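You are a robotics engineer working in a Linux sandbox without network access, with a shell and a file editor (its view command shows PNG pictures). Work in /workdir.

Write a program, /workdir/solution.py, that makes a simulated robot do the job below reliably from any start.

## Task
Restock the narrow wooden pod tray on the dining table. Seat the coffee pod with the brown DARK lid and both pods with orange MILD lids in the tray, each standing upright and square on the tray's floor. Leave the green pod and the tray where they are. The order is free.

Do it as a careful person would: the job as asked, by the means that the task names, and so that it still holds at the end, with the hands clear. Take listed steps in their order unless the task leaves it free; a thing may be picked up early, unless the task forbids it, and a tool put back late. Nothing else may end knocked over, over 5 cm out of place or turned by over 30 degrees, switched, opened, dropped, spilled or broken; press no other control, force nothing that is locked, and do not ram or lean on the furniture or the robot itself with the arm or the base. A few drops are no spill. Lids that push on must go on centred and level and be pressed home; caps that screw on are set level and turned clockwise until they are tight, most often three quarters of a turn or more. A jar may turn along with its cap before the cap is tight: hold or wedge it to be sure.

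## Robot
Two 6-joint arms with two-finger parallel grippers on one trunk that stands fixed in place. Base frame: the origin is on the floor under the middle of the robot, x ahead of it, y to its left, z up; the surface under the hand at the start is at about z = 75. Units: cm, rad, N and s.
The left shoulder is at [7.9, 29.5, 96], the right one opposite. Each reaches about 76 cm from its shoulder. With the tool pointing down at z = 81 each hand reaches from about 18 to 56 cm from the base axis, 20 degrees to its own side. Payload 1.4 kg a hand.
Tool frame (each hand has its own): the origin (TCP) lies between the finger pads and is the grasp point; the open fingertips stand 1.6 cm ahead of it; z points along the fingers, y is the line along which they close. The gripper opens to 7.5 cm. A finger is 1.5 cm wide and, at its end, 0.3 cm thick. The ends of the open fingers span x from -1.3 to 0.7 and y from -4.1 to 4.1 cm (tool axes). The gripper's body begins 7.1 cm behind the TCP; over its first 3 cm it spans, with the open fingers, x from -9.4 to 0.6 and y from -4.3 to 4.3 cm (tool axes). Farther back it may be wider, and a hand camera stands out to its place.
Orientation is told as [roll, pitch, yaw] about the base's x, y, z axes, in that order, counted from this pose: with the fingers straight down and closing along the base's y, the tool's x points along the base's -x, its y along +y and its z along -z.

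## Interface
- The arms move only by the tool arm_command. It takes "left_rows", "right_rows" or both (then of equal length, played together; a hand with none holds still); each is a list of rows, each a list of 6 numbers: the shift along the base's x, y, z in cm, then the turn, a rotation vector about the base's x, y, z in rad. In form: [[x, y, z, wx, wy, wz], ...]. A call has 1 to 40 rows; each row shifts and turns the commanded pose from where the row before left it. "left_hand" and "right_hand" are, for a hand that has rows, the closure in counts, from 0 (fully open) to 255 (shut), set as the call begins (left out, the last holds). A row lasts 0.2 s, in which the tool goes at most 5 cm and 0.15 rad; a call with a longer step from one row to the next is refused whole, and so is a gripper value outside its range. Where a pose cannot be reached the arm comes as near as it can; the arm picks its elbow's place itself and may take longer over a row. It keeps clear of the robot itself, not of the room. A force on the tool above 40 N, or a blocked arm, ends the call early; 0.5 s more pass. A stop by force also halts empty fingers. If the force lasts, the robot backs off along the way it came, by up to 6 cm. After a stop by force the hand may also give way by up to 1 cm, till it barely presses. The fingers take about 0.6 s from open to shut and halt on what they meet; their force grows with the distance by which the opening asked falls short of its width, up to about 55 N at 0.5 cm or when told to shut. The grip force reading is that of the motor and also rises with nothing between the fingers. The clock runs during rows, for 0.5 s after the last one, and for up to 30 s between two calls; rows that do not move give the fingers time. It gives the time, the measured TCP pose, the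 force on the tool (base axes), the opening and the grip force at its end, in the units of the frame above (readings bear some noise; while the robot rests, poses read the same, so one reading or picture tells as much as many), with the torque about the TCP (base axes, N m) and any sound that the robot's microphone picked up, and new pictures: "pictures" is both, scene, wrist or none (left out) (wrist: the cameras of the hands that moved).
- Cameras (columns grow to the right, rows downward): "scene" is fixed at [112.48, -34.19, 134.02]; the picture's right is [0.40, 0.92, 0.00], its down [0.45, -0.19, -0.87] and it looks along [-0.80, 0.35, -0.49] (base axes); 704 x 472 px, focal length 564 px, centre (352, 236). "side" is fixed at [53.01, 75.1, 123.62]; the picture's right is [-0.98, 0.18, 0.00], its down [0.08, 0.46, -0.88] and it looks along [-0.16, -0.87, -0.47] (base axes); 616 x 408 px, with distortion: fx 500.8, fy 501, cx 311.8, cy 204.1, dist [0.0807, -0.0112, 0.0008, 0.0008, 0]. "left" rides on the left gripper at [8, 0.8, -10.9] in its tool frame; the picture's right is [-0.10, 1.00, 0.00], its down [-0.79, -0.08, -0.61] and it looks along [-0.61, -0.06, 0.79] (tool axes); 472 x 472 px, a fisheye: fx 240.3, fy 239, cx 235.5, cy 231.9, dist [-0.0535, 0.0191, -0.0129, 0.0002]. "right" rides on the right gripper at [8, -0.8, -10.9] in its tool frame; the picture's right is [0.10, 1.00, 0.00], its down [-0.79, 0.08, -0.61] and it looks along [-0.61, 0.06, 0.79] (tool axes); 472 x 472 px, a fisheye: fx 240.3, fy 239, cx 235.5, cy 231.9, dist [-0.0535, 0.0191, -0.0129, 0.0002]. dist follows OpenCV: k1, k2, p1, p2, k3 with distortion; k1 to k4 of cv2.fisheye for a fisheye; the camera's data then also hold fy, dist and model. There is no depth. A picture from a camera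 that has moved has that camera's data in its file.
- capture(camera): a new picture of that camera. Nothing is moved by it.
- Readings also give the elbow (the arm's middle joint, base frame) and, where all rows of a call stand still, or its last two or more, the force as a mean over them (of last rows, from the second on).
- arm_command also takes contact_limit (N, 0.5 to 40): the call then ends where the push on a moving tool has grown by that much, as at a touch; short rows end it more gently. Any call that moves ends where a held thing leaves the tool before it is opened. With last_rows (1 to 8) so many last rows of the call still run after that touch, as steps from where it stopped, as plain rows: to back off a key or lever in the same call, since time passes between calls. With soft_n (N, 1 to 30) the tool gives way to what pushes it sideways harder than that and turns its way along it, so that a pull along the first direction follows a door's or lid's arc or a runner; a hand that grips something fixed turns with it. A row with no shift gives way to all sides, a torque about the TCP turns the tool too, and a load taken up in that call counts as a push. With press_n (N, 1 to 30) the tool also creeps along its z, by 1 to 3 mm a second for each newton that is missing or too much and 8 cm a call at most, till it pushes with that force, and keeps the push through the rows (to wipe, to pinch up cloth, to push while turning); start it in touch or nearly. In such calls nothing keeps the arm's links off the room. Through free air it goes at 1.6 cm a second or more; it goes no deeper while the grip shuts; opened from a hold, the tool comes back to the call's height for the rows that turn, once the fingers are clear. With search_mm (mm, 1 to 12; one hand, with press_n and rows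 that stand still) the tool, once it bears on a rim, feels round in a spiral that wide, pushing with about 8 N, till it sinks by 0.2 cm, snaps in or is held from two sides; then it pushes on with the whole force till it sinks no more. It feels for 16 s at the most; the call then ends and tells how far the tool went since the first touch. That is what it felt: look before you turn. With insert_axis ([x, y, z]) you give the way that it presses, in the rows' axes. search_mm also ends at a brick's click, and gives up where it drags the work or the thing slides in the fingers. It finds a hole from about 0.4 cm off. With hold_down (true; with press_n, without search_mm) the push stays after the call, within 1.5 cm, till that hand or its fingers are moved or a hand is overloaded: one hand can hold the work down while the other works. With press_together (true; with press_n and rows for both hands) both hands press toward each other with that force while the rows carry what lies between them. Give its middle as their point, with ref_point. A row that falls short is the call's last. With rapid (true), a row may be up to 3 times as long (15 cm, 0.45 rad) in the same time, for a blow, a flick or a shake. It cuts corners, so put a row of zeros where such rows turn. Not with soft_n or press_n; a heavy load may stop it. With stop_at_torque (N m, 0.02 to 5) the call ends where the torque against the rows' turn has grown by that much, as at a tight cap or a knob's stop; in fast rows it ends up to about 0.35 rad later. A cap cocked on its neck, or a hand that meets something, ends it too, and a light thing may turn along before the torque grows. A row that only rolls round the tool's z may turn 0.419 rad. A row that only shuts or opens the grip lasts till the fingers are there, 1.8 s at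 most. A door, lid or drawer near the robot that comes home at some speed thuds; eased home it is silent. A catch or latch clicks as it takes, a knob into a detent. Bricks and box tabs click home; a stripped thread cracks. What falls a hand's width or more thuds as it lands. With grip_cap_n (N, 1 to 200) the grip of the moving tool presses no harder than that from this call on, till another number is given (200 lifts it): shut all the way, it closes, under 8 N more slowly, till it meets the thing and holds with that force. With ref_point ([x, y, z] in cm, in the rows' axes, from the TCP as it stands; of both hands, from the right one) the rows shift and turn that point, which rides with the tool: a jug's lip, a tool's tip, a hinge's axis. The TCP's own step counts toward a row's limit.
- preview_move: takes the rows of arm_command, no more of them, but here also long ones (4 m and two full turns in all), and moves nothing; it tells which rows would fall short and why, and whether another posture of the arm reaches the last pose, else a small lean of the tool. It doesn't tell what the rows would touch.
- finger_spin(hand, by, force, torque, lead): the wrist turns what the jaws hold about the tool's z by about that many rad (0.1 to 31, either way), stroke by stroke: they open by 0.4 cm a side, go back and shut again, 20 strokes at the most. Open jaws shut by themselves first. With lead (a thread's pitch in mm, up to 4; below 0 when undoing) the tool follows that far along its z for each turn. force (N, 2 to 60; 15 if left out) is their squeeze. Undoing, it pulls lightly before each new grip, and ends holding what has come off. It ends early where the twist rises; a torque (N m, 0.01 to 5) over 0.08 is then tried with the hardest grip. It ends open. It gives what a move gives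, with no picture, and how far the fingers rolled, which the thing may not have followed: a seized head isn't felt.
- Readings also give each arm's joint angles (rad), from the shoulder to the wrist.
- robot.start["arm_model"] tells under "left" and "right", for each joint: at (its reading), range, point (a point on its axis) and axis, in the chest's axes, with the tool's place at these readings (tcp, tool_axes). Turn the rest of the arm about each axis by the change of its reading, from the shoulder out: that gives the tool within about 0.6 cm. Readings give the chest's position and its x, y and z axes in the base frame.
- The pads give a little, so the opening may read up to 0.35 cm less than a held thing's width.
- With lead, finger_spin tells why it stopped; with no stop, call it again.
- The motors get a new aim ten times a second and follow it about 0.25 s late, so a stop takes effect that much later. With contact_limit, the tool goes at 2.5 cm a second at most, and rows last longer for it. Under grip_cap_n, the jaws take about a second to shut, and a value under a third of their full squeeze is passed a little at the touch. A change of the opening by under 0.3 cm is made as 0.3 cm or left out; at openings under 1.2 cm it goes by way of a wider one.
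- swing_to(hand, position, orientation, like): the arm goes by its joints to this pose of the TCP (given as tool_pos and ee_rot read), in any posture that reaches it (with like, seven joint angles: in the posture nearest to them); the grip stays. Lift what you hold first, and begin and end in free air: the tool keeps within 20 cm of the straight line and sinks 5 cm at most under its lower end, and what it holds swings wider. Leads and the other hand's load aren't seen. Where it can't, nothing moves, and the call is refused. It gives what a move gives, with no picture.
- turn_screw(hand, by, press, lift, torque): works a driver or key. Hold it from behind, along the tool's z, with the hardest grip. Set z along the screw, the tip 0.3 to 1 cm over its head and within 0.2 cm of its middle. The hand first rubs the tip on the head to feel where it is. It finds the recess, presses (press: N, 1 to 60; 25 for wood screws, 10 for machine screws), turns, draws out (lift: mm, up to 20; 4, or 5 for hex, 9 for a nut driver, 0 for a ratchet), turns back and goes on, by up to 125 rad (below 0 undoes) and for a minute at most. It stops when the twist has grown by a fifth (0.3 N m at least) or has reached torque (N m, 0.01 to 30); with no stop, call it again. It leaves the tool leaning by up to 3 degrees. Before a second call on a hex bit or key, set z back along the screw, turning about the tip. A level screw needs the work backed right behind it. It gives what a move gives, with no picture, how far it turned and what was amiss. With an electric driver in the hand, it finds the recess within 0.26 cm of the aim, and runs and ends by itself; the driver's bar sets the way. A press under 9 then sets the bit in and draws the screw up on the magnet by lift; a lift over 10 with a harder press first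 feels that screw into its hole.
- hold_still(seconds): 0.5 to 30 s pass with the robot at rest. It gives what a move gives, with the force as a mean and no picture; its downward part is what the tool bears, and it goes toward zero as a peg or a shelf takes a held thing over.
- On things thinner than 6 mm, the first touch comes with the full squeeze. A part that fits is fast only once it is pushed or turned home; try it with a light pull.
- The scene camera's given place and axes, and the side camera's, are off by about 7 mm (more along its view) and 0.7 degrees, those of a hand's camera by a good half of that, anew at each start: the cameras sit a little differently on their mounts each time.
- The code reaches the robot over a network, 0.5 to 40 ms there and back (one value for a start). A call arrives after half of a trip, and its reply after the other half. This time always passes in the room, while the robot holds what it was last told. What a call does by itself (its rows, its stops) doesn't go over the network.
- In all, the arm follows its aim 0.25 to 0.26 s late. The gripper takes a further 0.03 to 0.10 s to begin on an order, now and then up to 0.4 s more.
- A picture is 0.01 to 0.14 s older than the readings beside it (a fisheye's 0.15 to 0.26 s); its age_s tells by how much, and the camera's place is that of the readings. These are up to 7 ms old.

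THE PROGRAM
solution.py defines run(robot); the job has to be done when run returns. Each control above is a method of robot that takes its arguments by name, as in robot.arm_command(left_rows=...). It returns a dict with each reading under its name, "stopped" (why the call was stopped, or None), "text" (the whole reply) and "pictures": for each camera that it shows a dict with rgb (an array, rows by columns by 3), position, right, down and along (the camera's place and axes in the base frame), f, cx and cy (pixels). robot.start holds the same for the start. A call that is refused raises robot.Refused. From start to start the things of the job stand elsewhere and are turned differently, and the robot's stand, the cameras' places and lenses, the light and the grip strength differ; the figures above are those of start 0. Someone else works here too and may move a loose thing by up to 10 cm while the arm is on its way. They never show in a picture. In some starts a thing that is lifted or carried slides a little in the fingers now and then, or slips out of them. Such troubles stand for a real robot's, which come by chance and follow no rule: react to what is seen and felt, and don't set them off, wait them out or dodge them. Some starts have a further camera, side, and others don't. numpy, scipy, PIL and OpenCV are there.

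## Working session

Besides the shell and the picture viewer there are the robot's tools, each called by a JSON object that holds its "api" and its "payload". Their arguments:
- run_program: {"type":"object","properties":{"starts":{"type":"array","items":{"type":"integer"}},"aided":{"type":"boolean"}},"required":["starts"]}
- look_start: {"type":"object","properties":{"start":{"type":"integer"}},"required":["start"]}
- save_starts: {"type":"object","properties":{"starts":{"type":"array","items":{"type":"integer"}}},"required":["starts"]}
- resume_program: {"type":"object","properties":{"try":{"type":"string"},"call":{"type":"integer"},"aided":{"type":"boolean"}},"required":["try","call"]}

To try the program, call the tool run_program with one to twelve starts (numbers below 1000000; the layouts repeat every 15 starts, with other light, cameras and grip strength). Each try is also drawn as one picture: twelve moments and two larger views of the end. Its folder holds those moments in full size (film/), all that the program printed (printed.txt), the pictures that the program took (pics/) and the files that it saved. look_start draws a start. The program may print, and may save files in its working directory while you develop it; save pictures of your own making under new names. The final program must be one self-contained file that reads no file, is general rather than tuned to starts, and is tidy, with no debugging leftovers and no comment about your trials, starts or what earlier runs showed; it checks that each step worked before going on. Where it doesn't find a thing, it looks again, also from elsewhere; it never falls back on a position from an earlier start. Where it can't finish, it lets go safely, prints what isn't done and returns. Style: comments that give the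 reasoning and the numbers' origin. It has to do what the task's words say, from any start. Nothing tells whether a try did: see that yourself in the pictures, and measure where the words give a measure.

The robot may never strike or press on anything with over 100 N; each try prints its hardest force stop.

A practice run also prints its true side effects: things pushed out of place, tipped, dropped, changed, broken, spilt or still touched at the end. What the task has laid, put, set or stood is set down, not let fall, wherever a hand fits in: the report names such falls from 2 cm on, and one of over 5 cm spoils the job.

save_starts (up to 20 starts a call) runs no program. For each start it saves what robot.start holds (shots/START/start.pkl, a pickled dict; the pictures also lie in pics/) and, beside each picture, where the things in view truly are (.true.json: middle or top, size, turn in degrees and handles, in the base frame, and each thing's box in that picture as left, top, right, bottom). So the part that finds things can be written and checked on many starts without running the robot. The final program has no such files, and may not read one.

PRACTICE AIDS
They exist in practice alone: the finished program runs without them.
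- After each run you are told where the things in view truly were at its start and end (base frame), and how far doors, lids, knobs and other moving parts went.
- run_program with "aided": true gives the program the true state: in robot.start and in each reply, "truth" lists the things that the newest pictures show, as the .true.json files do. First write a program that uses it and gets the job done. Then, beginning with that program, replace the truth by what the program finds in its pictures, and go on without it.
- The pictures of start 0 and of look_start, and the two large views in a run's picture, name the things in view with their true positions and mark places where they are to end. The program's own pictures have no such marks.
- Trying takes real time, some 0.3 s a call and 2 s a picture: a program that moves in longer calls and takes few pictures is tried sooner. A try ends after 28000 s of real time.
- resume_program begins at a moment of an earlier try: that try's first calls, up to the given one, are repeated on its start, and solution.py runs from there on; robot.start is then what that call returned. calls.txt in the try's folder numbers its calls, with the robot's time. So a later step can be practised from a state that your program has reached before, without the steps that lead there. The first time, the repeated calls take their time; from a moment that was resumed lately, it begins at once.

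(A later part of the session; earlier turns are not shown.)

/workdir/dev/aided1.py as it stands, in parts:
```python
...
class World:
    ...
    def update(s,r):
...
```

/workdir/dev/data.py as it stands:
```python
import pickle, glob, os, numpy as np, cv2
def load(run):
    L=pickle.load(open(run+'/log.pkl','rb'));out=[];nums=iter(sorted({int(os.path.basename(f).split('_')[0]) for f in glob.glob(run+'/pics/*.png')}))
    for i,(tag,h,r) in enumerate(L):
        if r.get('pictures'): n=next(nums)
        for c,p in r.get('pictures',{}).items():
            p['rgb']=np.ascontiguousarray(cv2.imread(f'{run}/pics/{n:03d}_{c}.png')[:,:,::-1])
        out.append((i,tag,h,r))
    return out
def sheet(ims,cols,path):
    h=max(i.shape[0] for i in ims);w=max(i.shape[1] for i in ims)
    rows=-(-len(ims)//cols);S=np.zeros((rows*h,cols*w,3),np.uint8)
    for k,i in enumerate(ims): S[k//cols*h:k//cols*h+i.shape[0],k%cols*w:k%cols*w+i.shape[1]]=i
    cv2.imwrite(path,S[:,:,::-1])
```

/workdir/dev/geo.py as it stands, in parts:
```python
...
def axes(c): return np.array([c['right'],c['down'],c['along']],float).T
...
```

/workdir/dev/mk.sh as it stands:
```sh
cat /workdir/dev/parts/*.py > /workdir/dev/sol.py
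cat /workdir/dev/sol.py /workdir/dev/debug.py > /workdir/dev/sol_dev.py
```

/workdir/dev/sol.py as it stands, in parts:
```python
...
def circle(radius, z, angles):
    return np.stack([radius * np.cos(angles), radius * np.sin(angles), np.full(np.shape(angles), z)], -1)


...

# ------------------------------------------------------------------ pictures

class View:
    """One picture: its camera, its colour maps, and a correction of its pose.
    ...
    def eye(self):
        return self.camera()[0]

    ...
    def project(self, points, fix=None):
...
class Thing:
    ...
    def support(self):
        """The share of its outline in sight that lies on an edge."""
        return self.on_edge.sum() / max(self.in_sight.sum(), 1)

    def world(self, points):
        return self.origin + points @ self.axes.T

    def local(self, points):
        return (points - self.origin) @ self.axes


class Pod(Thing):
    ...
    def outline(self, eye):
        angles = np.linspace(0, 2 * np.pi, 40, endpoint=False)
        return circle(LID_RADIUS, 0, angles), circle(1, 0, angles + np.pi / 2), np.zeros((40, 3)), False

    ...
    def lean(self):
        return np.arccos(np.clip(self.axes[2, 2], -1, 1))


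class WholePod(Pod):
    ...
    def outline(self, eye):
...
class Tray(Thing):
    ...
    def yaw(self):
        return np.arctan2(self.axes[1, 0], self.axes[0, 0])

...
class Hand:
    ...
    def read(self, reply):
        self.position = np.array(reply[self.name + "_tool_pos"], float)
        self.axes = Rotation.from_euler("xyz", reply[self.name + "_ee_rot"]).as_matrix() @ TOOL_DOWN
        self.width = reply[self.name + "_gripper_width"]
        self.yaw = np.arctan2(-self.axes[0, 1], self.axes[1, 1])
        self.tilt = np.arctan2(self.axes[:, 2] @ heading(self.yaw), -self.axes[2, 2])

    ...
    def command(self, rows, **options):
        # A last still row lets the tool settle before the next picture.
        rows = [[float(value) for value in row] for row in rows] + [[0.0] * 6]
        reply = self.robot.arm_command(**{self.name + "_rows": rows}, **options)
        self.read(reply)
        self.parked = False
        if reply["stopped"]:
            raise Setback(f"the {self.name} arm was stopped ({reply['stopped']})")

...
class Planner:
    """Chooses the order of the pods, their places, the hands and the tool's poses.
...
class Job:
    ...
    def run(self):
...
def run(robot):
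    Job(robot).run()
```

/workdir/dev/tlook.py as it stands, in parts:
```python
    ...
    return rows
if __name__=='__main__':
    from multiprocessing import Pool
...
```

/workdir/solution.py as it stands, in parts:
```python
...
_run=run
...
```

{"api": "run_program", "payload": {"starts": [22,25], "aided": true}}

```text
start 22: the program ran to its end; ended at 97 s after 111 calls; force stops 0; side effects: none; picture: runs/005_start22/film.png
truly, at the start (base frame, cm): dark coffee pod middle [42.8, -3.8, 77.3], turned -132.0 degrees; pod tray top [58.7, 15.0, 75.5], turned 94.0 degrees; mild coffee pod middle [33.4, 34.1, 77.3], turned -93.0 degrees; mild coffee pod middle [48.9, 17.9, 77.3], turned 47.0 degrees; pod tray middle [58.7, 15.0, 76.0], turned 94.0 degrees; decaf coffee pod middle [55.0, -7.6, 77.3], turned 90.0 degrees
truly, at the end (base frame, cm): dark coffee pod middle [59.7, 7.2, 77.8], turned -103.0 degrees; pod tray top [58.7, 15.0, 75.5], turned 94.0 degrees; mild coffee pod middle [58.5, 22.7, 77.8], turned -108.0 degrees; mild coffee pod middle [59.1, 15.2, 77.8], turned 18.0 degrees; pod tray middle [58.7, 15.0, 76.0], turned 94.0 degrees; decaf coffee pod middle [55.0, -7.6, 77.3], turned 90.0 degrees
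Done: all three pods stand in the tray.

start 25: the program ran to its end; ended at 201 s after 206 calls; force stops 0; side effects: none; picture: runs/005_start25/film.png
truly, at the start (base frame, cm): dark coffee pod middle [37.3, -17.6, 77.3], turned 21.0 degrees; pod tray top [47.7, -9.1, 75.5], turned 180.0 degrees; mild coffee pod middle [48.4, 14.1, 77.3], turned 155.0 degrees; mild coffee pod middle [66.5, -3.1, 77.3], turned 59.0 degrees; pod tray middle [47.7, -9.1, 76.0], turned 180.0 degrees; decaf coffee pod middle [60.0, -26.5, 77.3], turned 90.0 degrees
truly, at the end (base frame, cm): dark coffee pod middle [46.6, -7.4, 77.8], turned 29.0 degrees; pod tray top [46.7, -7.5, 75.5], turned 178.0 degrees; mild coffee pod middle [39.6, -8.2, 77.8], turned 120.0 degrees; mild coffee pod middle [55.1, -8.6, 77.8], turned 51.0 degrees; decaf coffee pod middle [60.0, -26.5, 77.3], turned 90.0 degrees; pod tray middle [46.7, -7.5, 76.0], turned 178.0 degrees
Setback: the pod has moved
Setback: the tray is not in sight
Setback: the tray is not in sight
Setback: the tray is not in sight
Setback: the tray is not in sight
Done: all three pods stand in the tray.
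```

```bash
cd /workdir; ls runs/005_start25 runs/005_start25/pics | head -30; cat > dev/replay.py <<'EOF'
import sys,os,glob,pickle,json;sys.path.insert(0,'/workdir/dev')
import numpy as np,cv2
from data import sheet
import importlib.util
np.set_printoptions(precision=2,suppress=True,linewidth=200)
def module(path):
    sp=importlib.util.spec_from_file_location('m',path);m=importlib.util.module_from_spec(sp);sp.loader.exec_module(m);return m
def load(run,rgb=True):
    L=pickle.load(open(run+'/log.pkl','rb'));nums=iter(sorted({int(os.path.basename(f).split('_')[0]) for f in glob.glob(run+'/pics/*.png')}))
    for n,kw,r in L:
        if r.get('pictures'):
            k=next(nums)
            for c,p in r['pictures'].items():
                p['file']=f'{run}/pics/{k:03d}_{c}.png'
                if rgb: p['rgb']=np.ascontiguousarray(cv2.imread(p['file'])[:,:,::-1])
    return L
class End(BaseException): pass
class Fake:
    class Refused(Exception): pass
    def __init__(s,L,cb=None): s.L=L;s.i=0;s.start=L[0][2];s.cb=cb;s.truth={}
    def __getattr__(s,n):
        def call(**kw):
            s.i+=1
            if s.i>=len(s.L): raise End('log ends')
            m,k,r=s.L[s.i]
            if m!=n or set(k)!=set(kw) or k.get('camera')!=kw.get('camera'): raise End(f'diverged at {s.i}: {m} {list(k)} vs {n} {list(kw)}')
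            if 'refused' in r: raise s.Refused(r['refused'])
            if s.cb: s.cb(s.i,n,k,r)
            return r
        return call
def draw(v,things,label=''):
    im=v.lens['rgb'].copy()
    for t in things:
        if t is None: continue
        pts=t.outline(t.local(v.eye()))[0];ok=t.on_edge if len(t.on_edge)==len(pts) else np.ones(len(pts),bool)
        for u,o in zip(v.project(t.world(pts)),ok):
            if np.isfinite(u).all() and abs(u).max()<2000: cv2.circle(im,tuple(np.round(u).astype(int).tolist()),1,(0,0,255) if o else (255,0,0),-1)
    cv2.putText(im,label,(5,20),0,.6,(255,0,255),2);return im
def trace(run,lo=0,hi=9999,code=None,quiet=False):
    """replay with prints; returns pictures with overlays by call number"""
    M=module(code or (run+'/solution.py' if os.path.exists(run+'/solution.py') else '/workdir/dev/sol.py'));L=load(run);views={};out=[]
    def say(*a):
        if lo<=rb.i<=hi and not quiet: print(rb.i,*a)
    def cb(i,n,k,r):
        if n=='arm_command':
            h='left' if 'left_rows' in k else 'right';d=np.sum(k[h+'_rows'],0)[:3];p=np.array(r[h+'_tool_pos']);old=last.get(h,p);last[h]=p
            say(h[0],'cmd',d,'got',p-old,'at',p,'F',r[h+'_force'],'w',r[h+'_gripper_width'],r['stopped'] or '')
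        for t in r.get('truth',[]) if r.get('pictures') else []:
            if 'tray' in t['name']:
                c=np.array(t.get('centre',t.get('top'))[:2]);o=rb.truth.get('tray')
                if o is not None and np.linalg.norm(c-o[0])>.15: say('   TRUE tray moved',o,c,t['yaw'])
                rb.truth['tray']=(c,t['yaw'])
    last={};rb=Fake(L,cb)
    fit0,look0,desc0,nm0=M.fit,M.look,M.descend,M.Planner.next_move
    def note(v,things):
        views.setdefault(rb.i if not hasattr(v,'call') else v.call,(v,{}))[1].update({id(t):t for t in things if t is not None})
    init0=M.View.__init__
    def init(s,*a,**k): init0(s,*a,**k);s.call=rb.i;note(s,[])
    M.View.__init__=init
    depth=[0]
    def look(v,*a,**k):
        depth[0]+=1;s=look0(v,*a,**k);depth[0]-=1;note(v,s.pods+[s.tray])
        say('   look',v.call,'fix',v.fix*[57.3,57.3,1],'tray',s.tray and (s.tray.origin[:2],round(np.degrees(s.tray.yaw())),round(s.tray.support(),2)),*[f'{p.colour[0]}{p.origin[:2]}'+(f'L{np.degrees(p.lean()):.0f}' if p.lean()>.02 else '') for p in s.pods]);return s
    def fit(v,things,*a,**k):
        fit0(v,things,*a,**k)
        if not depth[0] and not isinstance(things[0],M.Fingers):
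            note(v,things);t=things[0];say('      fit',type(t).__name__,t.origin,f'sup {t.support():.2f} n {t.on_edge.sum()} lean {np.degrees(np.arccos(min(t.axes[2,2],1))):.0f} fix',v.fix*[57.3,57.3,1])
    def nm(s,*a,**k):
        m=nm0(s,*a,**k);say('   plan',m and (m.name,round(m.cost,1),m.pod.origin,m.goal.origin,np.degrees([*m.grip,*m.put]).round()));return m
    M.look=look;M.fit=fit;M.Planner.next_move=nm;M.print=lambda *a:say('PRINT',*a)
    try: M.run(rb) if not hasattr(M,'_run') else M._run(rb)
    except End as e: print('END',e)
    return M,L,views
if __name__=='__main__':
    a=sys.argv;M,L,views=trace(a[1],int(a[2]),int(a[3]))
    if len(a)>4:
        ims=[draw(views[int(i)][0],views[int(i)][1].values(),i) for i in a[4].split(',')];sheet(ims,3,'/workdir/dev/m0.png')
EOF
OMP_NUM_THREADS=1 python3 dev/replay.py runs/005_start25 0 135 | sed 's/  */ /g;s/np.float64//g;s/array//g' | cut -c1-190 | awk 'NR>60' | grep -v "fit WholePod" | head -120
```

```text
runs/005_start25:
calls.txt
film
film.png
log.pkl
pics
printed.txt
solution.py

runs/005_start25/pics:
000_left.json
000_left.png
000_right.json
000_right.png
000_scene.json
000_scene.png
000_side.json
000_side.png
003_scene.json
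003_scene.png
004_side.json
004_side.png
005_left.json
005_left.png
006_right.json
006_right.png
009_left.json
009_left.png
010_left.json
010_left.png
49 look 49 fix [-2.01 -0.45 0.12] tray None g[ 60.93 -27.84]
49 plan ('left', (1.8), ([ 58.82, -11.47, 92.71]), ([ 58.74, -11.49, 80.1 ]), ([-150., -40., -45., 55.]))
50 l cmd [-0.08 0. 2.16] got [-0.01 -0.1 2.55] at [ 59.25 -12. 94.39] F [6.6, -4.4, 0.8] w 4.38 
51 look 51 fix [-1.74 -0.45 0.13] tray None g[ 60.93 -27.78]
51 plan ('left', (1.8), ([ 58.8 , -11.56, 95.28]), ([ 58.74, -11.49, 80.1 ]), ([-150., -40., -45., 55.]))
52 l cmd [-0.06 0.1 1.61] got [-0.17 0.14 1.09] at [ 59.08 -11.86 95.48] F [-4.1, 4.7, -0.4] w 4.38 
52 PRINT Setback: the tray is not in sight
53 look 53 fix [-3.73 -1.34 0.36] tray None g[ 60.41 -27.29]
53 plan ('left', (1.5), ([ 58.58, -11.41, 96.59]), ([ 52.51, -11.24, 80.1 ]), ([-150., -40., -45., 50.]))
54 l cmd [-6.14 0.26 -7.48] got [-6.48 0.75 -8.93] at [ 52.6 -11.11 86.55] F [-3.9, 5.0, -2.3] w 4.38 
55 look 55 fix [ 2.21 -0.67 -0.97] tray (([ 52.66, -11.11]), -1, (0.63)) w[ 39.07 -19.32]
55 plan ('left', (1.9), ([ 52.19, -10.83, 86.43]), ([ 58.89, -11.27, 80.1 ]), ([-150., -40., -45., 55.]))
56 l cmd [ 6.76 -0.55 1.45] got [ 6.99 -1.2 3.43] at [ 59.59 -12.31 89.98] F [-7.2, 4.9, -0.9] w 4.38 
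57 look 57 fix [-1.53 -0.53 0.13] tray None g[ 61.12 -27.41]
57 plan ('left', (1.8), ([ 59.11, -11.88, 90.85]), ([ 58.89, -11.27, 80.1 ]), ([-150., -40., -45., 55.]))
58 l cmd [-0.24 0.64 2.02] got [-0.35 0.51 1.2 ] at [ 59.24 -11.8 91.18] F [2.5, -3.3, -0.3] w 4.38 
59 look 59 fix [-1.77 -0.2 0.1 ] tray None g[ 61.14 -27.52]
59 plan ('left', (1.8), ([ 58.81, -11.38, 92.05]), ([ 58.89, -11.27, 80.1 ]), ([-150., -40., -45., 55.]))
60 l cmd [0.09 0.13 2.82] got [0.34 0.11 3.5 ] at [ 59.58 -11.69 94.68] F [-4.0, 1.9, 0.4] w 4.38 
61 look 61 fix [-1.74 -0.35 0.14] tray None g[ 61.11 -27.37]
61 plan ('left', (1.7), ([ 59.14, -11.27, 95.56]), ([ 58.89, -11.27, 80.1 ]), ([-150., -40., -45., 55.]))
62 l cmd [-0.25 0.03 1.32] got [-0.26 -0.12 2.71] at [ 59.32 -11.81 97.39] F [-3.0, 3.2, 2.4] w 4.38 
62 PRINT Setback: the tray is not in sight
63 look 63 fix [-2.13 -0.35 0.16] tray None g[ 60.69 -27.42]
63 plan ('left', (1.7), ([ 58.88, -11.37, 98.28]), ([ 58.89, -11.27, 80.1 ]), ([-150., -40., -45., 55.]))
64 l cmd [-0.01 0.14 -9.39] got [ 0. 0.14 -10.14] at [ 59.32 -11.67 87.25] F [-7.8, 5.1, 0.6] w 4.38 
65 look 65 fix [-2.3 -0.33 0.2 ] tray None g[ 60.92 -27.53]
65 plan ('left', (1.8), ([ 58.92, -11.26, 88.21]), ([ 58.89, -11.27, 80.1 ]), ([-150., -40., -45., 55.]))
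66 l cmd [-0.02 0.01 2.75] got [-0.34 0.2 0.25] at [ 58.98 -11.47 87.5 ] F [5.4, -4.0, -1.4] w 4.38 
67 look 67 fix [-1.74 -0.15 0. ] tray None g[ 61. -27.62]
67 plan ('left', (1.8), ([ 58.59, -11.08, 88.29]), ([ 58.89, -11.27, 80.1 ]), ([-150., -40., -45., 55.]))
68 l cmd [ 0.33 -0.19 4.5 ] got [ 0.44 -0.22 5.08] at [ 59.42 -11.69 92.58] F [6.3, -4.6, 0.3] w 4.38 
69 look 69 fix [-1.76 -0.32 0.11] tray None g[ 61.12 -27.59]
69 plan ('left', (1.7), ([ 58.94, -11.27, 93.43]), ([ 58.89, -11.27, 80.1 ]), ([-150., -40., -45., 55.]))
70 l cmd [-0.06 0.02 1.42] got [-0.09 0.06 1.58] at [ 59.33 -11.63 94.16] F [7.4, -5.2, -1.2] w 4.38 
71 look 71 fix [-1.62 -0.16 0.07] tray None g[ 61.07 -27.48]
71 plan ('left', (1.8), ([ 58.86, -11.21, 94.99]), ([ 58.89, -11.27, 80.1 ]), ([-150., -40., -45., 55.]))
72 l cmd [ 0.03 -0.04 1.84] got [0.01 0.14 2.47] at [ 59.34 -11.49 96.63] F [-0.1, 0.0, -0.3] w 4.38 
72 PRINT Setback: the tray is not in sight
73 look 73 fix [-4.65 -1.43 0.43] tray None g[ 60.31 -26.82]
73 plan ('left', (1.5), ([ 58.89, -11.03, 97.76]), ([ 52.66, -11.12, 80.1 ]), ([-150., -40., -45., 50.]))
74 l cmd [-6.31 0.03 -8.63] got [ -6.81 0.8 -10.82] at [ 52.53 -10.69 85.81] F [-2.2, 2.5, -4.3] w 4.38 
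75 look 75 fix [ 0.1 0.49 -0.64] tray (([ 49.66, -10.47]), 0, (0.98)) w[ 38.27 -19.29]
75 plan ('left', (1.9), ([ 52.16, -10.44, 85.98]), ([ 57.52, -10.55, 80.1 ]), ([-150., -40., -45., 55.]))
76 l cmd [ 5.44 -0.19 2.19] got [ 5.84 -1.02 4.87] at [ 58.37 -11.71 90.68] F [-7.3, 5.6, -0.7] w 4.38 
77 look 77 fix [-1.6 -0.54 0.12] tray None g[ 61.16 -27.38]
77 plan ('left', (1.7), ([ 57.89, -11.31, 91.51]), ([ 57.52, -10.55, 80.1 ]), ([-150., -40., -45., 55.]))
78 l cmd [-0.4 0.8 1.32] got [-0.52 0.7 0.19] at [ 57.85 -11.01 90.87] F [-2.9, 1.0, -2.1] w 4.38 
79 look 79 fix [-1.63 -0.48 0.09] tray None g[ 61.3 -27.4]
79 plan ('left', (1.7), ([ 57.42, -10.61, 91.72]), ([ 57.52, -10.55, 80.1 ]), ([-150., -40., -38., 50.]))
80 l cmd [0.09 0.18 3.13] got [0.19 0.61 2.22] at [ 58.04 -10.4 93.09] F [8.0, -5.5, -1.4] w 4.38 
81 look 81 fix [-5.55 0.04 0.62] tray None w[ 69.1 -63.27] g[ 57.75 -24.14]
81 plan ('left', (1.5), ([ 57.63, -10.05, 94.51]), ([ 57.52, -10.55, 80.1 ]), ([-150., -40., -38., 50.]))
82 l cmd [-0.09 -0.44 2.91] got [ 0.4 -0.42 5.36] at [ 58.44 -10.82 98.45] F [-3.6, 3.0, 1.1] w 4.38 
82 PRINT Setback: the tray is not in sight
83 look 83 fix [ 1.35 0.94 -0.2 ] tray None g[ 61.51 -27.74]
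83 plan ('left', (1.8), ([ 57.95, -10.51, 99.06]), ([ 57.52, -10.55, 80.1 ]), ([-150., -40., -45., 55.]))
84 l cmd [ -0.46 -0.13 -10.45] got [ -0.74 -0.41 -11.21] at [ 57.7 -11.23 87.24] F [-0.6, -0.6, 2.2] w 4.38 
85 look 85 fix [-1.39 -0.35 0.38] tray (([48.43, -9.7 ]), 0, (1.0)) g[ 61.36 -27.9 ]
85 plan ('left', (1.7), ([ 57.24, -10.83, 88.4 ]), ([56.25, -9.67, 80.1 ]), ([-150., -40., -38., 50.]))
86 fit Tray [48.51 -9.79 75. ] sup 0.97 n 34 lean 0 fix [-1.44 -0.37 0.42]
87 l cmd [-0.93 1.03 -5.12] got [-0.69 1.39 -5.56] at [57.01 -9.84 81.68] F [0.5, 0.0, 1.6] w 4.38 
88 fit Tray [ 48.47 -10.05 75. ] sup 0.90 n 35 lean 0 fix [-1.2 -0.4 0.3]
89 l cmd [ 0.04 -0.88 -1.13] got [-0.31 -0.75 -1.84] at [ 56.7 -10.59 79.84] F [-4.0, 4.0, 1.9] w 4.38 
90 fit Tray [ 48.5 -10.03 75. ] sup 0.72 n 28 lean 0 fix [-1.13 -0.29 0.14]
91 l cmd [ 0.42 -0.05 -0.53] got [ 0.52 -0.21 -0.1 ] at [ 57.22 -10.8 79.74] F [-1.1, 0.5, 1.2] w 4.38 
92 fit Tray [48.52 -9.98 75. ] sup 0.62 n 23 lean 0 fix [-1.19 -0.2 0.16]
93 l cmd [-0.13 0.25 -0.46] got [-0.06 -0.03 -0.3 ] at [ 57.16 -10.83 79.44] F [0.3, -1.9, 0.2] w 4.38 
94 fit Tray [48.5 -9.94 75. ] sup 0.68 n 26 lean 0 fix [-1.11 -0.23 0.14]
95 l cmd [ 0. 0. -0.45] got [ 0.05 -0.01 -0.07] at [ 57.21 -10.84 79.37] F [0.0, -0.3, 1.6] w 4.38 
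96 l cmd [0. 0. 0.38] got [0. 0. 0.01] at [ 57.21 -10.84 79.38] F [-1.1, 0.9, 1.2] w 4.38 
97 fit Tray [48.49 -9.9 75. ] sup 0.68 n 25 lean 0 fix [-1.07 -0.2 0.15]
98 l cmd [0. 0. 0.] got [-0.03 0.01 -0.04] at [ 57.18 -10.83 79.34] F [-2.0, 1.5, 1.3] w 6.17 
99 l cmd [0. 0. 9.16] got [-0.26 0.29 6.91] at [ 56.92 -10.54 86.25] F [-0.2, 0.1, -2.7] w 6.17 
100 l cmd [0. 0. 0.] got [ 0.04 -0.04 0.32] at [ 56.96 -10.58 86.57] F [5.1, -4.2, -0.4] w 7.47 
104 look 101 fix [0.47 0.1 0.36] tray (([48.16, -7.78]), -179, (0.92)) w[56.89 -8.48]
104 look 102 fix [-0.42 0.34 0.34] tray (([46.93, -9.82]), -1, (0.94)) w[48.17 13.69] w[ 55.43 -10.61] g[ 58.98 -27.86]
104 look 103 fix [-2.04 0.17 0.07] tray (([47.92, -9.85]), 0, (0.97)) w[ 56.54 -10.4 ] g[ 61.08 -28.03]
104 look 104 fix [ 0.76 -1.34 0.15] tray (([47.02, -7.93]), 3, (1.0)) w[ 36.72 -16.91] w[47.04 16.16] g[ 59.92 -25.09]
105 l cmd [-23.96 48.58 11.43] got [-24.01 48.38 12.45] at [32.95 37.8 99.02] F [-1.6, -1.2, -1.7] w 7.47 
108 look 106 fix [0.27 0.1 0.39] tray (([48.16, -8.15]), 1, (0.92)) w[48.71 15.86] w[56.77 -8.74]
108 look 107 fix [-0.38 0.34 0.34] tray (([46.97, -9.76]), -1, (0.94)) w[ 55.48 -10.51] w[48.18 13.73] g[ 59.02 -27.77]
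108 look 108 fix [-3.26 -1.93 0.14] tray (([ 47.36, -10.77]), -1, (1.0)) w[ 36.91 -19.97] w[48.15 13.14] w[ 56.17 -11.84]
109 l cmd [ 9.05 -23.8 -1.02] got [ 9.22 -23.78 -0.55] at [42.17 14.02 98.47] F [-5.4, 2.2, -2.2] w 7.47 
113 l cmd [-9.17 23.98 -0.47] got [-9.08 24.18 -0.76] at [33.09 38.2 97.71] F [3.3, 0.5, 1.6] w 7.47 
113 look 110 fix [0.24 0.09 0.38] tray (([48.16, -8.21]), 1, (0.91)) w[48.71 15.78] w[56.77 -8.79]
113 look 111 fix [-0.4 0.34 0.34] tray (([46.95, -9.81]), -1, (0.94)) w[48.15 13.7 ] w[ 55.47 -10.53] g[ 58.99 -27.82]
113 look 112 fix [-4.43 0.01 -0. ] tray (([ 47.4 , -10.47]), -1, (0.99)) w[48.28 13.46] w[ 36.77 -19.6 ]
113 plan ('left', (0.4), ([48.55, 14.55, 79.61]), ([40.06, -9.29, 80.1 ]), ([-22., 20., -53., 20.]))
114 l cmd [ 15.35 -23.61 -8.78] got [ 15.09 -23.59 -8.47] at [48.18 14.61 89.24] F [-6.9, 2.1, -0.5] w 7.47 
115 look 115 fix [-3.49 -0.77 0.18] tray (([48.02, -9.94]), 179, (1.0)) w[48.6 13.83] w[ 37.33 -19.07] w[ 56.65 -10.84] g[ 60.98 -29.14]
115 plan ('left', (0.4), ([48.53, 13.93, 79.61]), ([40.2 , -9.77, 80.1 ]), ([-22., 20., -53., 20.]))
117 l cmd [ 0.31 -0.65 -4.51] got [ 0.74 -0.79 -4.22] at [48.92 13.82 85.02] F [2.2, -0.6, 1.9] w 7.47 
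119 l cmd [-0.52 0.09 -3.31] got [-0.43 0.07 -3.16] at [48.49 13.89 81.86] F [0.7, 0.7, 2.3] w 7.47 
121 l cmd [-0.04 -0.01 -1.87] got [ 0.05 -0.07 -1.87] at [48.54 13.82 79.99] F [0.1, 0.1, 1.6] w 7.47 
123 l cmd [-0.11 0.05 -1.41] got [-0.18 0.12 -1.49] at [48.36 13.94 78.5 ] F [-0.4, -0.3, 2.1] w 7.47 
125 l cmd [0. 0. 0.] got [-0.16 0.01 -0.33] at [48.2 13.95 78.17] F [-2.6, 1.3, 1.1] w 4.4 
126 l cmd [ 0. 0. 10.33] got [-0.4 0.23 9.21] at [47.8 14.18 87.38] F [-1.2, 0.3, -1.9] w 4.4 
127 look 127 fix [-2.96 -0.67 0.37] tray (([47.85, -9.94]), 179, (1.0)) w[ 37.1 -18.85] w[ 56.53 -10.9 ] g[ 60.6 -28.82]
127 plan ('left', (0.3), ([48.26, 14. , 88.73]), ([40.07, -9.82, 80.1 ]), ([-150., -40., -53., 20.]))
128 l cmd [ -8. -23.59 0.62] got [ -7.73 -23.69 1.91] at [40.07 -9.51 89.29] F [5.7, -6.4, 1.2] w 4.4 
129 look 129 fix [-0.61 1.46 0.59] tray (([47.93, -9.67]), 179, (0.89)) w[ 37.49 -18.44] w[ 56.96 -10.41]
129 plan ('left', (0.1), ([40.34, -9.88, 90.88]), ([40.13, -9.55, 80.1 ]), ([-150., -40., -53., 20.]))
130 fit Tray [48. -9.79 75. ] sup 0.96 n 67 lean 0 fix [-1. 0.86 0.91]
131 l cmd [-0.24 0.2 -5.07] got [-0.2 -0.02 -4.86] at [39.87 -9.53 84.43] F [-1.3, 1.0, 1.8] w 4.4 
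132 fit Tray [48.03 -9.91 75. ] sup 0.95 n 55 lean 0 fix [-1.04 0.98 0.79]
133 l cmd [ 0.07 -0.04 -2.9 ] got [ 0.05 -0.07 -2.85] at [39.92 -9.6 81.58] F [-1.3, 1.5, 1.7] w 4.4 
134 fit Tray [48.07 -9.95 75. ] sup 0.92 n 48 lean 0 fix [-1.29 1.27 0.75]
135 l cmd [ 0.14 -0.02 -1.84] got [ 0.19 -0.13 -1.69] at [40.11 -9.73 79.89] F [-0.4, -0.6, 1.3] w 4.4 
```

```bash
cd /workdir; cat > dev/t.sh <<'EOF'
OMP_NUM_THREADS=1 python3 /workdir/dev/replay.py "$@" | sed 's/np.float64//g;s/array//g;s/(\[/[/g;s/\])/]/g;s/  */ /g;s/\[ /[/g' | cut -c1-170
EOF
sh dev/t.sh runs/005_start25 136 206 45,47,55,85,90,104 | grep -v "fit WholePod" | grep -B6 -A3 TRUE | head -50
```

```text
152 l cmd [0. 0. 0.43] got [0.02 0. 0.02] at [40.55 -10.07 78.24] F [-0.3, -0.8, 12.3] w 4.3 
153 fit Tray [48.19 -9.76 75. ] sup 0.94 n 45 lean 0 fix [-2.96 1.98 0.77]
154 l cmd [0. 0. 0.] got [0.38 0.96 -0.88] at [40.93 -9.11 77.36] F [-0.7, -0.1, 10.7] w 6.2 
155 l cmd [0. 0. 11.14] got [-2.02 2.62 6.32] at [38.91 -6.49 83.68] F [-3.6, 5.0, -2.4] w 6.2 
156 l cmd [0. 0. 4.82] got [-0.02 0.04 4.51] at [38.89 -6.45 88.19] F [-4.7, 6.8, -2.6] w 6.2 
157 l cmd [0. 0. 0.] got [0.07 0.05 0.03] at [38.96 -6.4 88.22] F [-0.3, -0.8, 0.2] w 7.5 
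158 TRUE tray moved ([47.7, -9.1], 180.0) [46.6 -7.5] 178.0
161 look 158 fix [0.2 0.02 0.17] tray ([47.17, -6.7 ], 178, (0.84)) w[39.94 -7.48] w[55.64 -7.76]
161 look 159 fix [-0.17 0.43 0.3 ] tray ([45.95, -7.91], -2, (0.93)) w[54.56 -9. ] g[59.16 -27.38]
161 look 160 fix [-1.82 -0.52 -0.24] tray ([47.1 , -7.95], 177, (0.73)) w[39.91 -8.13] w[37.52 -17.67] g[60.78 -27.62]
```

```bash
cd /workdir; sh dev/t.sh runs/005_start25 134 153 45,47,55,85,138,153; sh dev/t.sh runs/005_start25 15 48 | grep -v "fit WholePod" | tail -32
```

```text
134 fit WholePod [40.16 -9.92 83.41] sup 0.94 n 49 lean 1 fix [-1.04 0.98 0.79]
134 fit Tray [48.07 -9.95 75. ] sup 0.92 n 48 lean 0 fix [-1.29 1.27 0.75]
135 l cmd [0.14 -0.02 -1.84] got [0.19 -0.13 -1.69] at [40.11 -9.73 79.89] F [-0.4, -0.6, 1.3] w 4.4 
136 fit WholePod [40.35 -10.04 81.69] sup 0.98 n 50 lean 1 fix [-1.29 1.27 0.75]
136 fit Tray [48.13 -9.94 75. ] sup 0.98 n 49 lean 0 fix [-1.7 1.73 0.68]
137 l cmd [0.03 0.11 -1.48] got [0.25 -0.31 -0.75] at [40.36 -10.04 79.14] F [2.9, -3.5, 5.1] w 4.4 
138 fit WholePod [40.57 -10.3 80.92] sup 0.92 n 45 lean 1 fix [-1.7 1.73 0.68]
138 fit Tray [48.11 -9.89 75. ] sup 0.96 n 48 lean 0 fix [-2.03 2. 0.64]
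139 l cmd [-0.14 0.4 -0.74] got [0.04 0.02 -0.09] at [40.4 -10.02 79.05] F [-1.2, -0.1, 6.7] w 4.4 
140 fit WholePod [40.61 -10.26 80.81] sup 0.88 n 43 lean 2 fix [-2.03 2. 0.64]
140 fit Tray [48.12 -9.86 75. ] sup 0.96 n 48 lean 0 fix [-2.26 1.91 0.7 ]
141 l cmd [-0.15 0.41 -0.72] got [0. 0.02 -0.03] at [40.4 -10. 79.02] F [-4.4, 4.2, 8.2] w 4.4 
142 fit WholePod [40.62 -10.24 80.84] sup 0.90 n 44 lean 2 fix [-2.26 1.91 0.7 ]
142 fit Tray [48.12 -9.83 75. ] sup 0.96 n 47 lean 0 fix [-2.4 1.92 0.73]
143 l cmd [-0.16 0.42 -0.72] got [0.01 0.01 0. ] at [40.41 -9.99 79.02] F [-0.2, 0.0, 8.3] w 4.4 
144 fit WholePod [40.63 -10.23 80.88] sup 0.90 n 44 lean 2 fix [-2.4 1.92 0.73]
144 fit Tray [48.12 -9.84 75. ] sup 0.98 n 49 lean 0 fix [-2.55 2.01 0.73]
145 l cmd [-0.17 0.41 -0.73] got [0.05 0. -0.14] at [40.46 -9.99 78.88] F [-2.0, 1.4, 10.5] w 4.38 
146 fit WholePod [40.67 -10.2 80.83] sup 0.90 n 43 lean 2 fix [-2.55 2.01 0.73]
146 fit Tray [48.15 -9.8 75. ] sup 0.96 n 47 lean 0 fix [-2.66 1.93 0.74]
147 l cmd [-0.19 0.43 -0.7 ] got [0.08 -0.08 -0.5 ] at [40.54 -10.07 78.38] F [0.1, -1.9, 10.4] w 4.35 
148 fit WholePod [40.73 -10.22 80.73] sup 0.96 n 46 lean 2 fix [-2.66 1.93 0.74]
148 fit Tray [48.19 -9.78 75. ] sup 0.94 n 45 lean 0 fix [-2.73 1.91 0.75]
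149 l cmd [-0.24 0.5 -0.59] got [0. 0.02 -0.14] at [40.54 -10.05 78.24] F [0.6, -2.5, 12.7] w 4.3 
150 fit WholePod [40.74 -10.14 80.79] sup 0.91 n 41 lean 2 fix [-2.73 1.91 0.75]
150 fit Tray [48.18 -9.74 75. ] sup 0.92 n 45 lean 0 fix [-2.85 1.95 0.76]
151 l cmd [0. 0. -0.45] got [-0.01 -0.02 -0.02] at [40.53 -10.07 78.22] F [0.0, -0.8, 14.7] w 4.3 
152 l cmd [0. 0. 0.43] got [0.02 0. 0.02] at [40.55 -10.07 78.24] F [-0.3, -0.8, 12.3] w 4.3 
153 fit WholePod [40.75 -10.15 80.81] sup 0.91 n 40 lean 2 fix [-2.85 1.95 0.76]
153 fit Tray [48.19 -9.76 75. ] sup 0.94 n 45 lean 0 fix [-2.96 1.98 0.77]
18 l cmd [0. 0. 6.76] got [-0.04 0.15 5.27] at [65.91 -3.27 87.01] F [3.2, -2.1, -2.3] w 7.5 
22 look 19 fix [0.2 0.13 0.19] tray ([48.17, -8.43], 1, (0.91)) w[48.64 15.48] w[67.2 -2.04]
22 look 20 fix [-0.25 0.45 0.18] tray ([47.02, -9.62], -179, (0.96)) w[48.22 13.85] w[66.09 -3.52] g[59.17 -27.4 ]
22 look 21 fix [-1.28 -0.46 0.08] tray None w[66.98 -3.46]
22 look 22 fix [0.54 -1.2 0.13] tray ([47.12, -8.09], 3, (1.0)) w[36.83 -17.03] w[47.09 15.92] g[60.06 -25.16]
23 l cmd [-32.91 41.27 10.99] got [-32.99 40.93 12.25] at [32.92 37.66 99.26] F [-0.9, -1.2, -2.5] w 7.5 
26 look 24 fix [0.25 0.17 0.29] tray ([48.1 , -8.27], 1, (0.92)) w[48.62 15.7 ] w[67.19 -1.86]
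26 look 25 fix [-0.38 0.39 0.31] tray ([46.87, -9.75], 0, (0.92)) w[48.09 13.71] w[65.99 -3.73] g[58.96 -27.8 ]
26 look 26 fix [-3.34 -2. 0.12] tray ([47.48, -10.69], -1, (1.0)) w[48.19 13.22] w[37.06 -20. ]
27 l cmd [9.08 -23.66 -1.26] got [9.3 -23.46 -0.62] at [42.22 14.2 98.64] F [-7.6, 4.7, -4.3] w 7.5 
31 l cmd [-9.22 23.8 -0.64] got [-9.2 23.76 -0.89] at [33.02 37.96 97.75] F [2.4, -0.1, 1.6] w 7.5 
31 look 28 fix [0.24 0.17 0.32] tray ([48.11, -8.27], 1, (0.92)) w[48.61 15.7 ] w[67.19 -1.85]
31 look 29 fix [-0.37 0.4 0.29] tray ([46.9 , -9.71], 0, (0.94)) w[48.1 13.73] w[66.01 -3.7 ] g[59. -27.74]
31 look 30 fix [-4.38 0.02 0.09] tray ([47.3, -10.5], -1, (1.0)) w[48.28 13.43] w[36.67 -19.63] w[66.29 -4.46]
31 plan ('left', (5.4), [66.85, -2.71, 79.61], [55.56, -8.72, 80.1 ], [-30., 55., -45., 55.])
32 l cmd [34.09 -40.81 -8.78] got [33.87 -40.93 -9.26] at [66.89 -2.97 88.49] F [12.4, -6.0, -0.1] w 7.5 
33 look 33 fix [-3.19 -1.47 0.8 ] tray None w[66.44 -3.6 ] g[60.6 -28.12]
33 plan ('left', (5.5), [66.46, -3.57, 79.57], [55.56, -8.72, 80.1 ], [-30., 55., -45., 55.])
35 l cmd [0.37 -0.99 -6.35] got [0.48 -0.78 -4.85] at [67.37 -3.75 83.64] F [-2.9, 1.9, 1.4] w 7.5 
37 l cmd [-0.26 -0.25 -3.44] got [-0.23 -0.2 -3.63] at [67.14 -3.95 80.01] F [-5.5, 4.1, 1.8] w 7.5 
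39 l cmd [-0.01 -0.04 -1.26] got [0.01 -0.03 -1.3 ] at [67.15 -3.98 78.71] F [-4.4, 2.4, 1.8] w 7.5 
41 l cmd [0. 0. 0.] got [0.2 -0.08 -0.06] at [67.35 -4.06 78.65] F [1.5, -0.3, 0.5] w 4.38 
42 l cmd [0. 0. 9.85] got [-0.08 0.08 9.2 ] at [67.27 -3.98 87.85] F [1.8, 0.4, -0.7] w 4.38 
43 look 43 fix [0. 0. 0.] tray None
43 plan ('left', (1.9), [66.74, -3.69, 88.62], [55.56, -8.72, 80.1 ], [-150., -40., -45., 55.])
44 l cmd [-11.28 -5.16 0.15] got [-12.22 -4.5 -2.63] at [55.05 -8.48 85.22] F [-2.8, 2.3, -3.3] w 4.38 
45 look 45 fix [2.08 -1.25 -0.27] tray ([52.51, -11.24], -2, (0.79)) g[65.06 -33.05]
45 plan ('left', (1.8), [54.64, -8.12, 85.76], [58.74, -11.49, 80.1 ], [-150., -40., -45., 55.])
46 l cmd [4.12 -3.44 2.78] got [4.86 -3.98 5.59] at [59.91 -12.46 90.81] F [-8.0, 5.4, -1.1] w 4.38 
47 look 47 fix [-1.51 -0.31 0.15] tray None g[60.89 -27.89]
47 plan ('left', (1.8), [59.44, -12.01, 91.7 ], [58.74, -11.49, 80.1 ], [-150., -40., -45., 55.])
48 l cmd [-0.74 0.57 1.19] got [-0.65 0.56 1.03] at [59.26 -11.9 91.84] F [-12.8, 9.0, -2.4] w 4.38 
```

```bash
cd /workdir; sh dev/t.sh runs/005_start25 0 0 45,47,75,85,132,138
```

```text
(no output)
```

View /workdir/dev/m0.png

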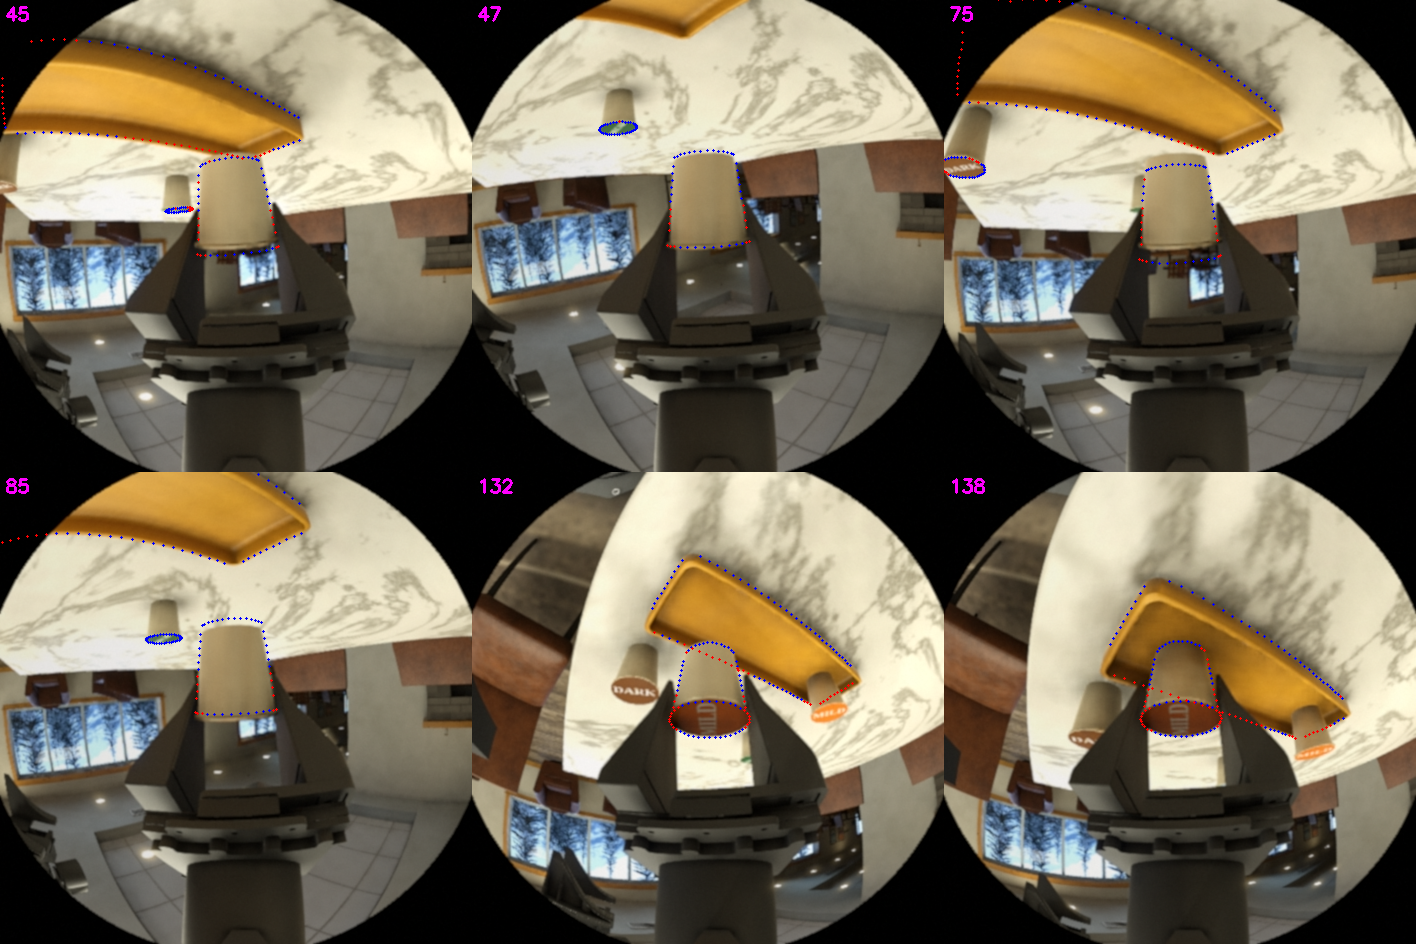

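```bash
cd /workdir; cat > dev/v1.py <<'EOF'
import sys;sys.path.insert(0,'dev')
from replay import *
import data,sol
ims=[]
def add(rgb,box):
    x,y,w,h=box;v=rgb[y:y+h,x:x+w];ims.append(cv2.resize(v,None,fx=3,fy=3,interpolation=cv2.INTER_CUBIC))
L=load('runs/005_start25');add(L[138][2]['pictures']['left']['rgb'],(140,90,230,150));add(L[75][2]['pictures']['left']['rgb'],(130,20,230,150))
for n,i in((1,12),(3,27),(6,30),(8,43)):
    L=data.load(f'runs/003_start{n}');add(L[i][3]['pictures'][L[i][2]]['rgb'],(120,70,230,150))
sheet(ims,2,'dev/m0.png')
EOF
python3 dev/v1.py
```

```text
(no output)
```

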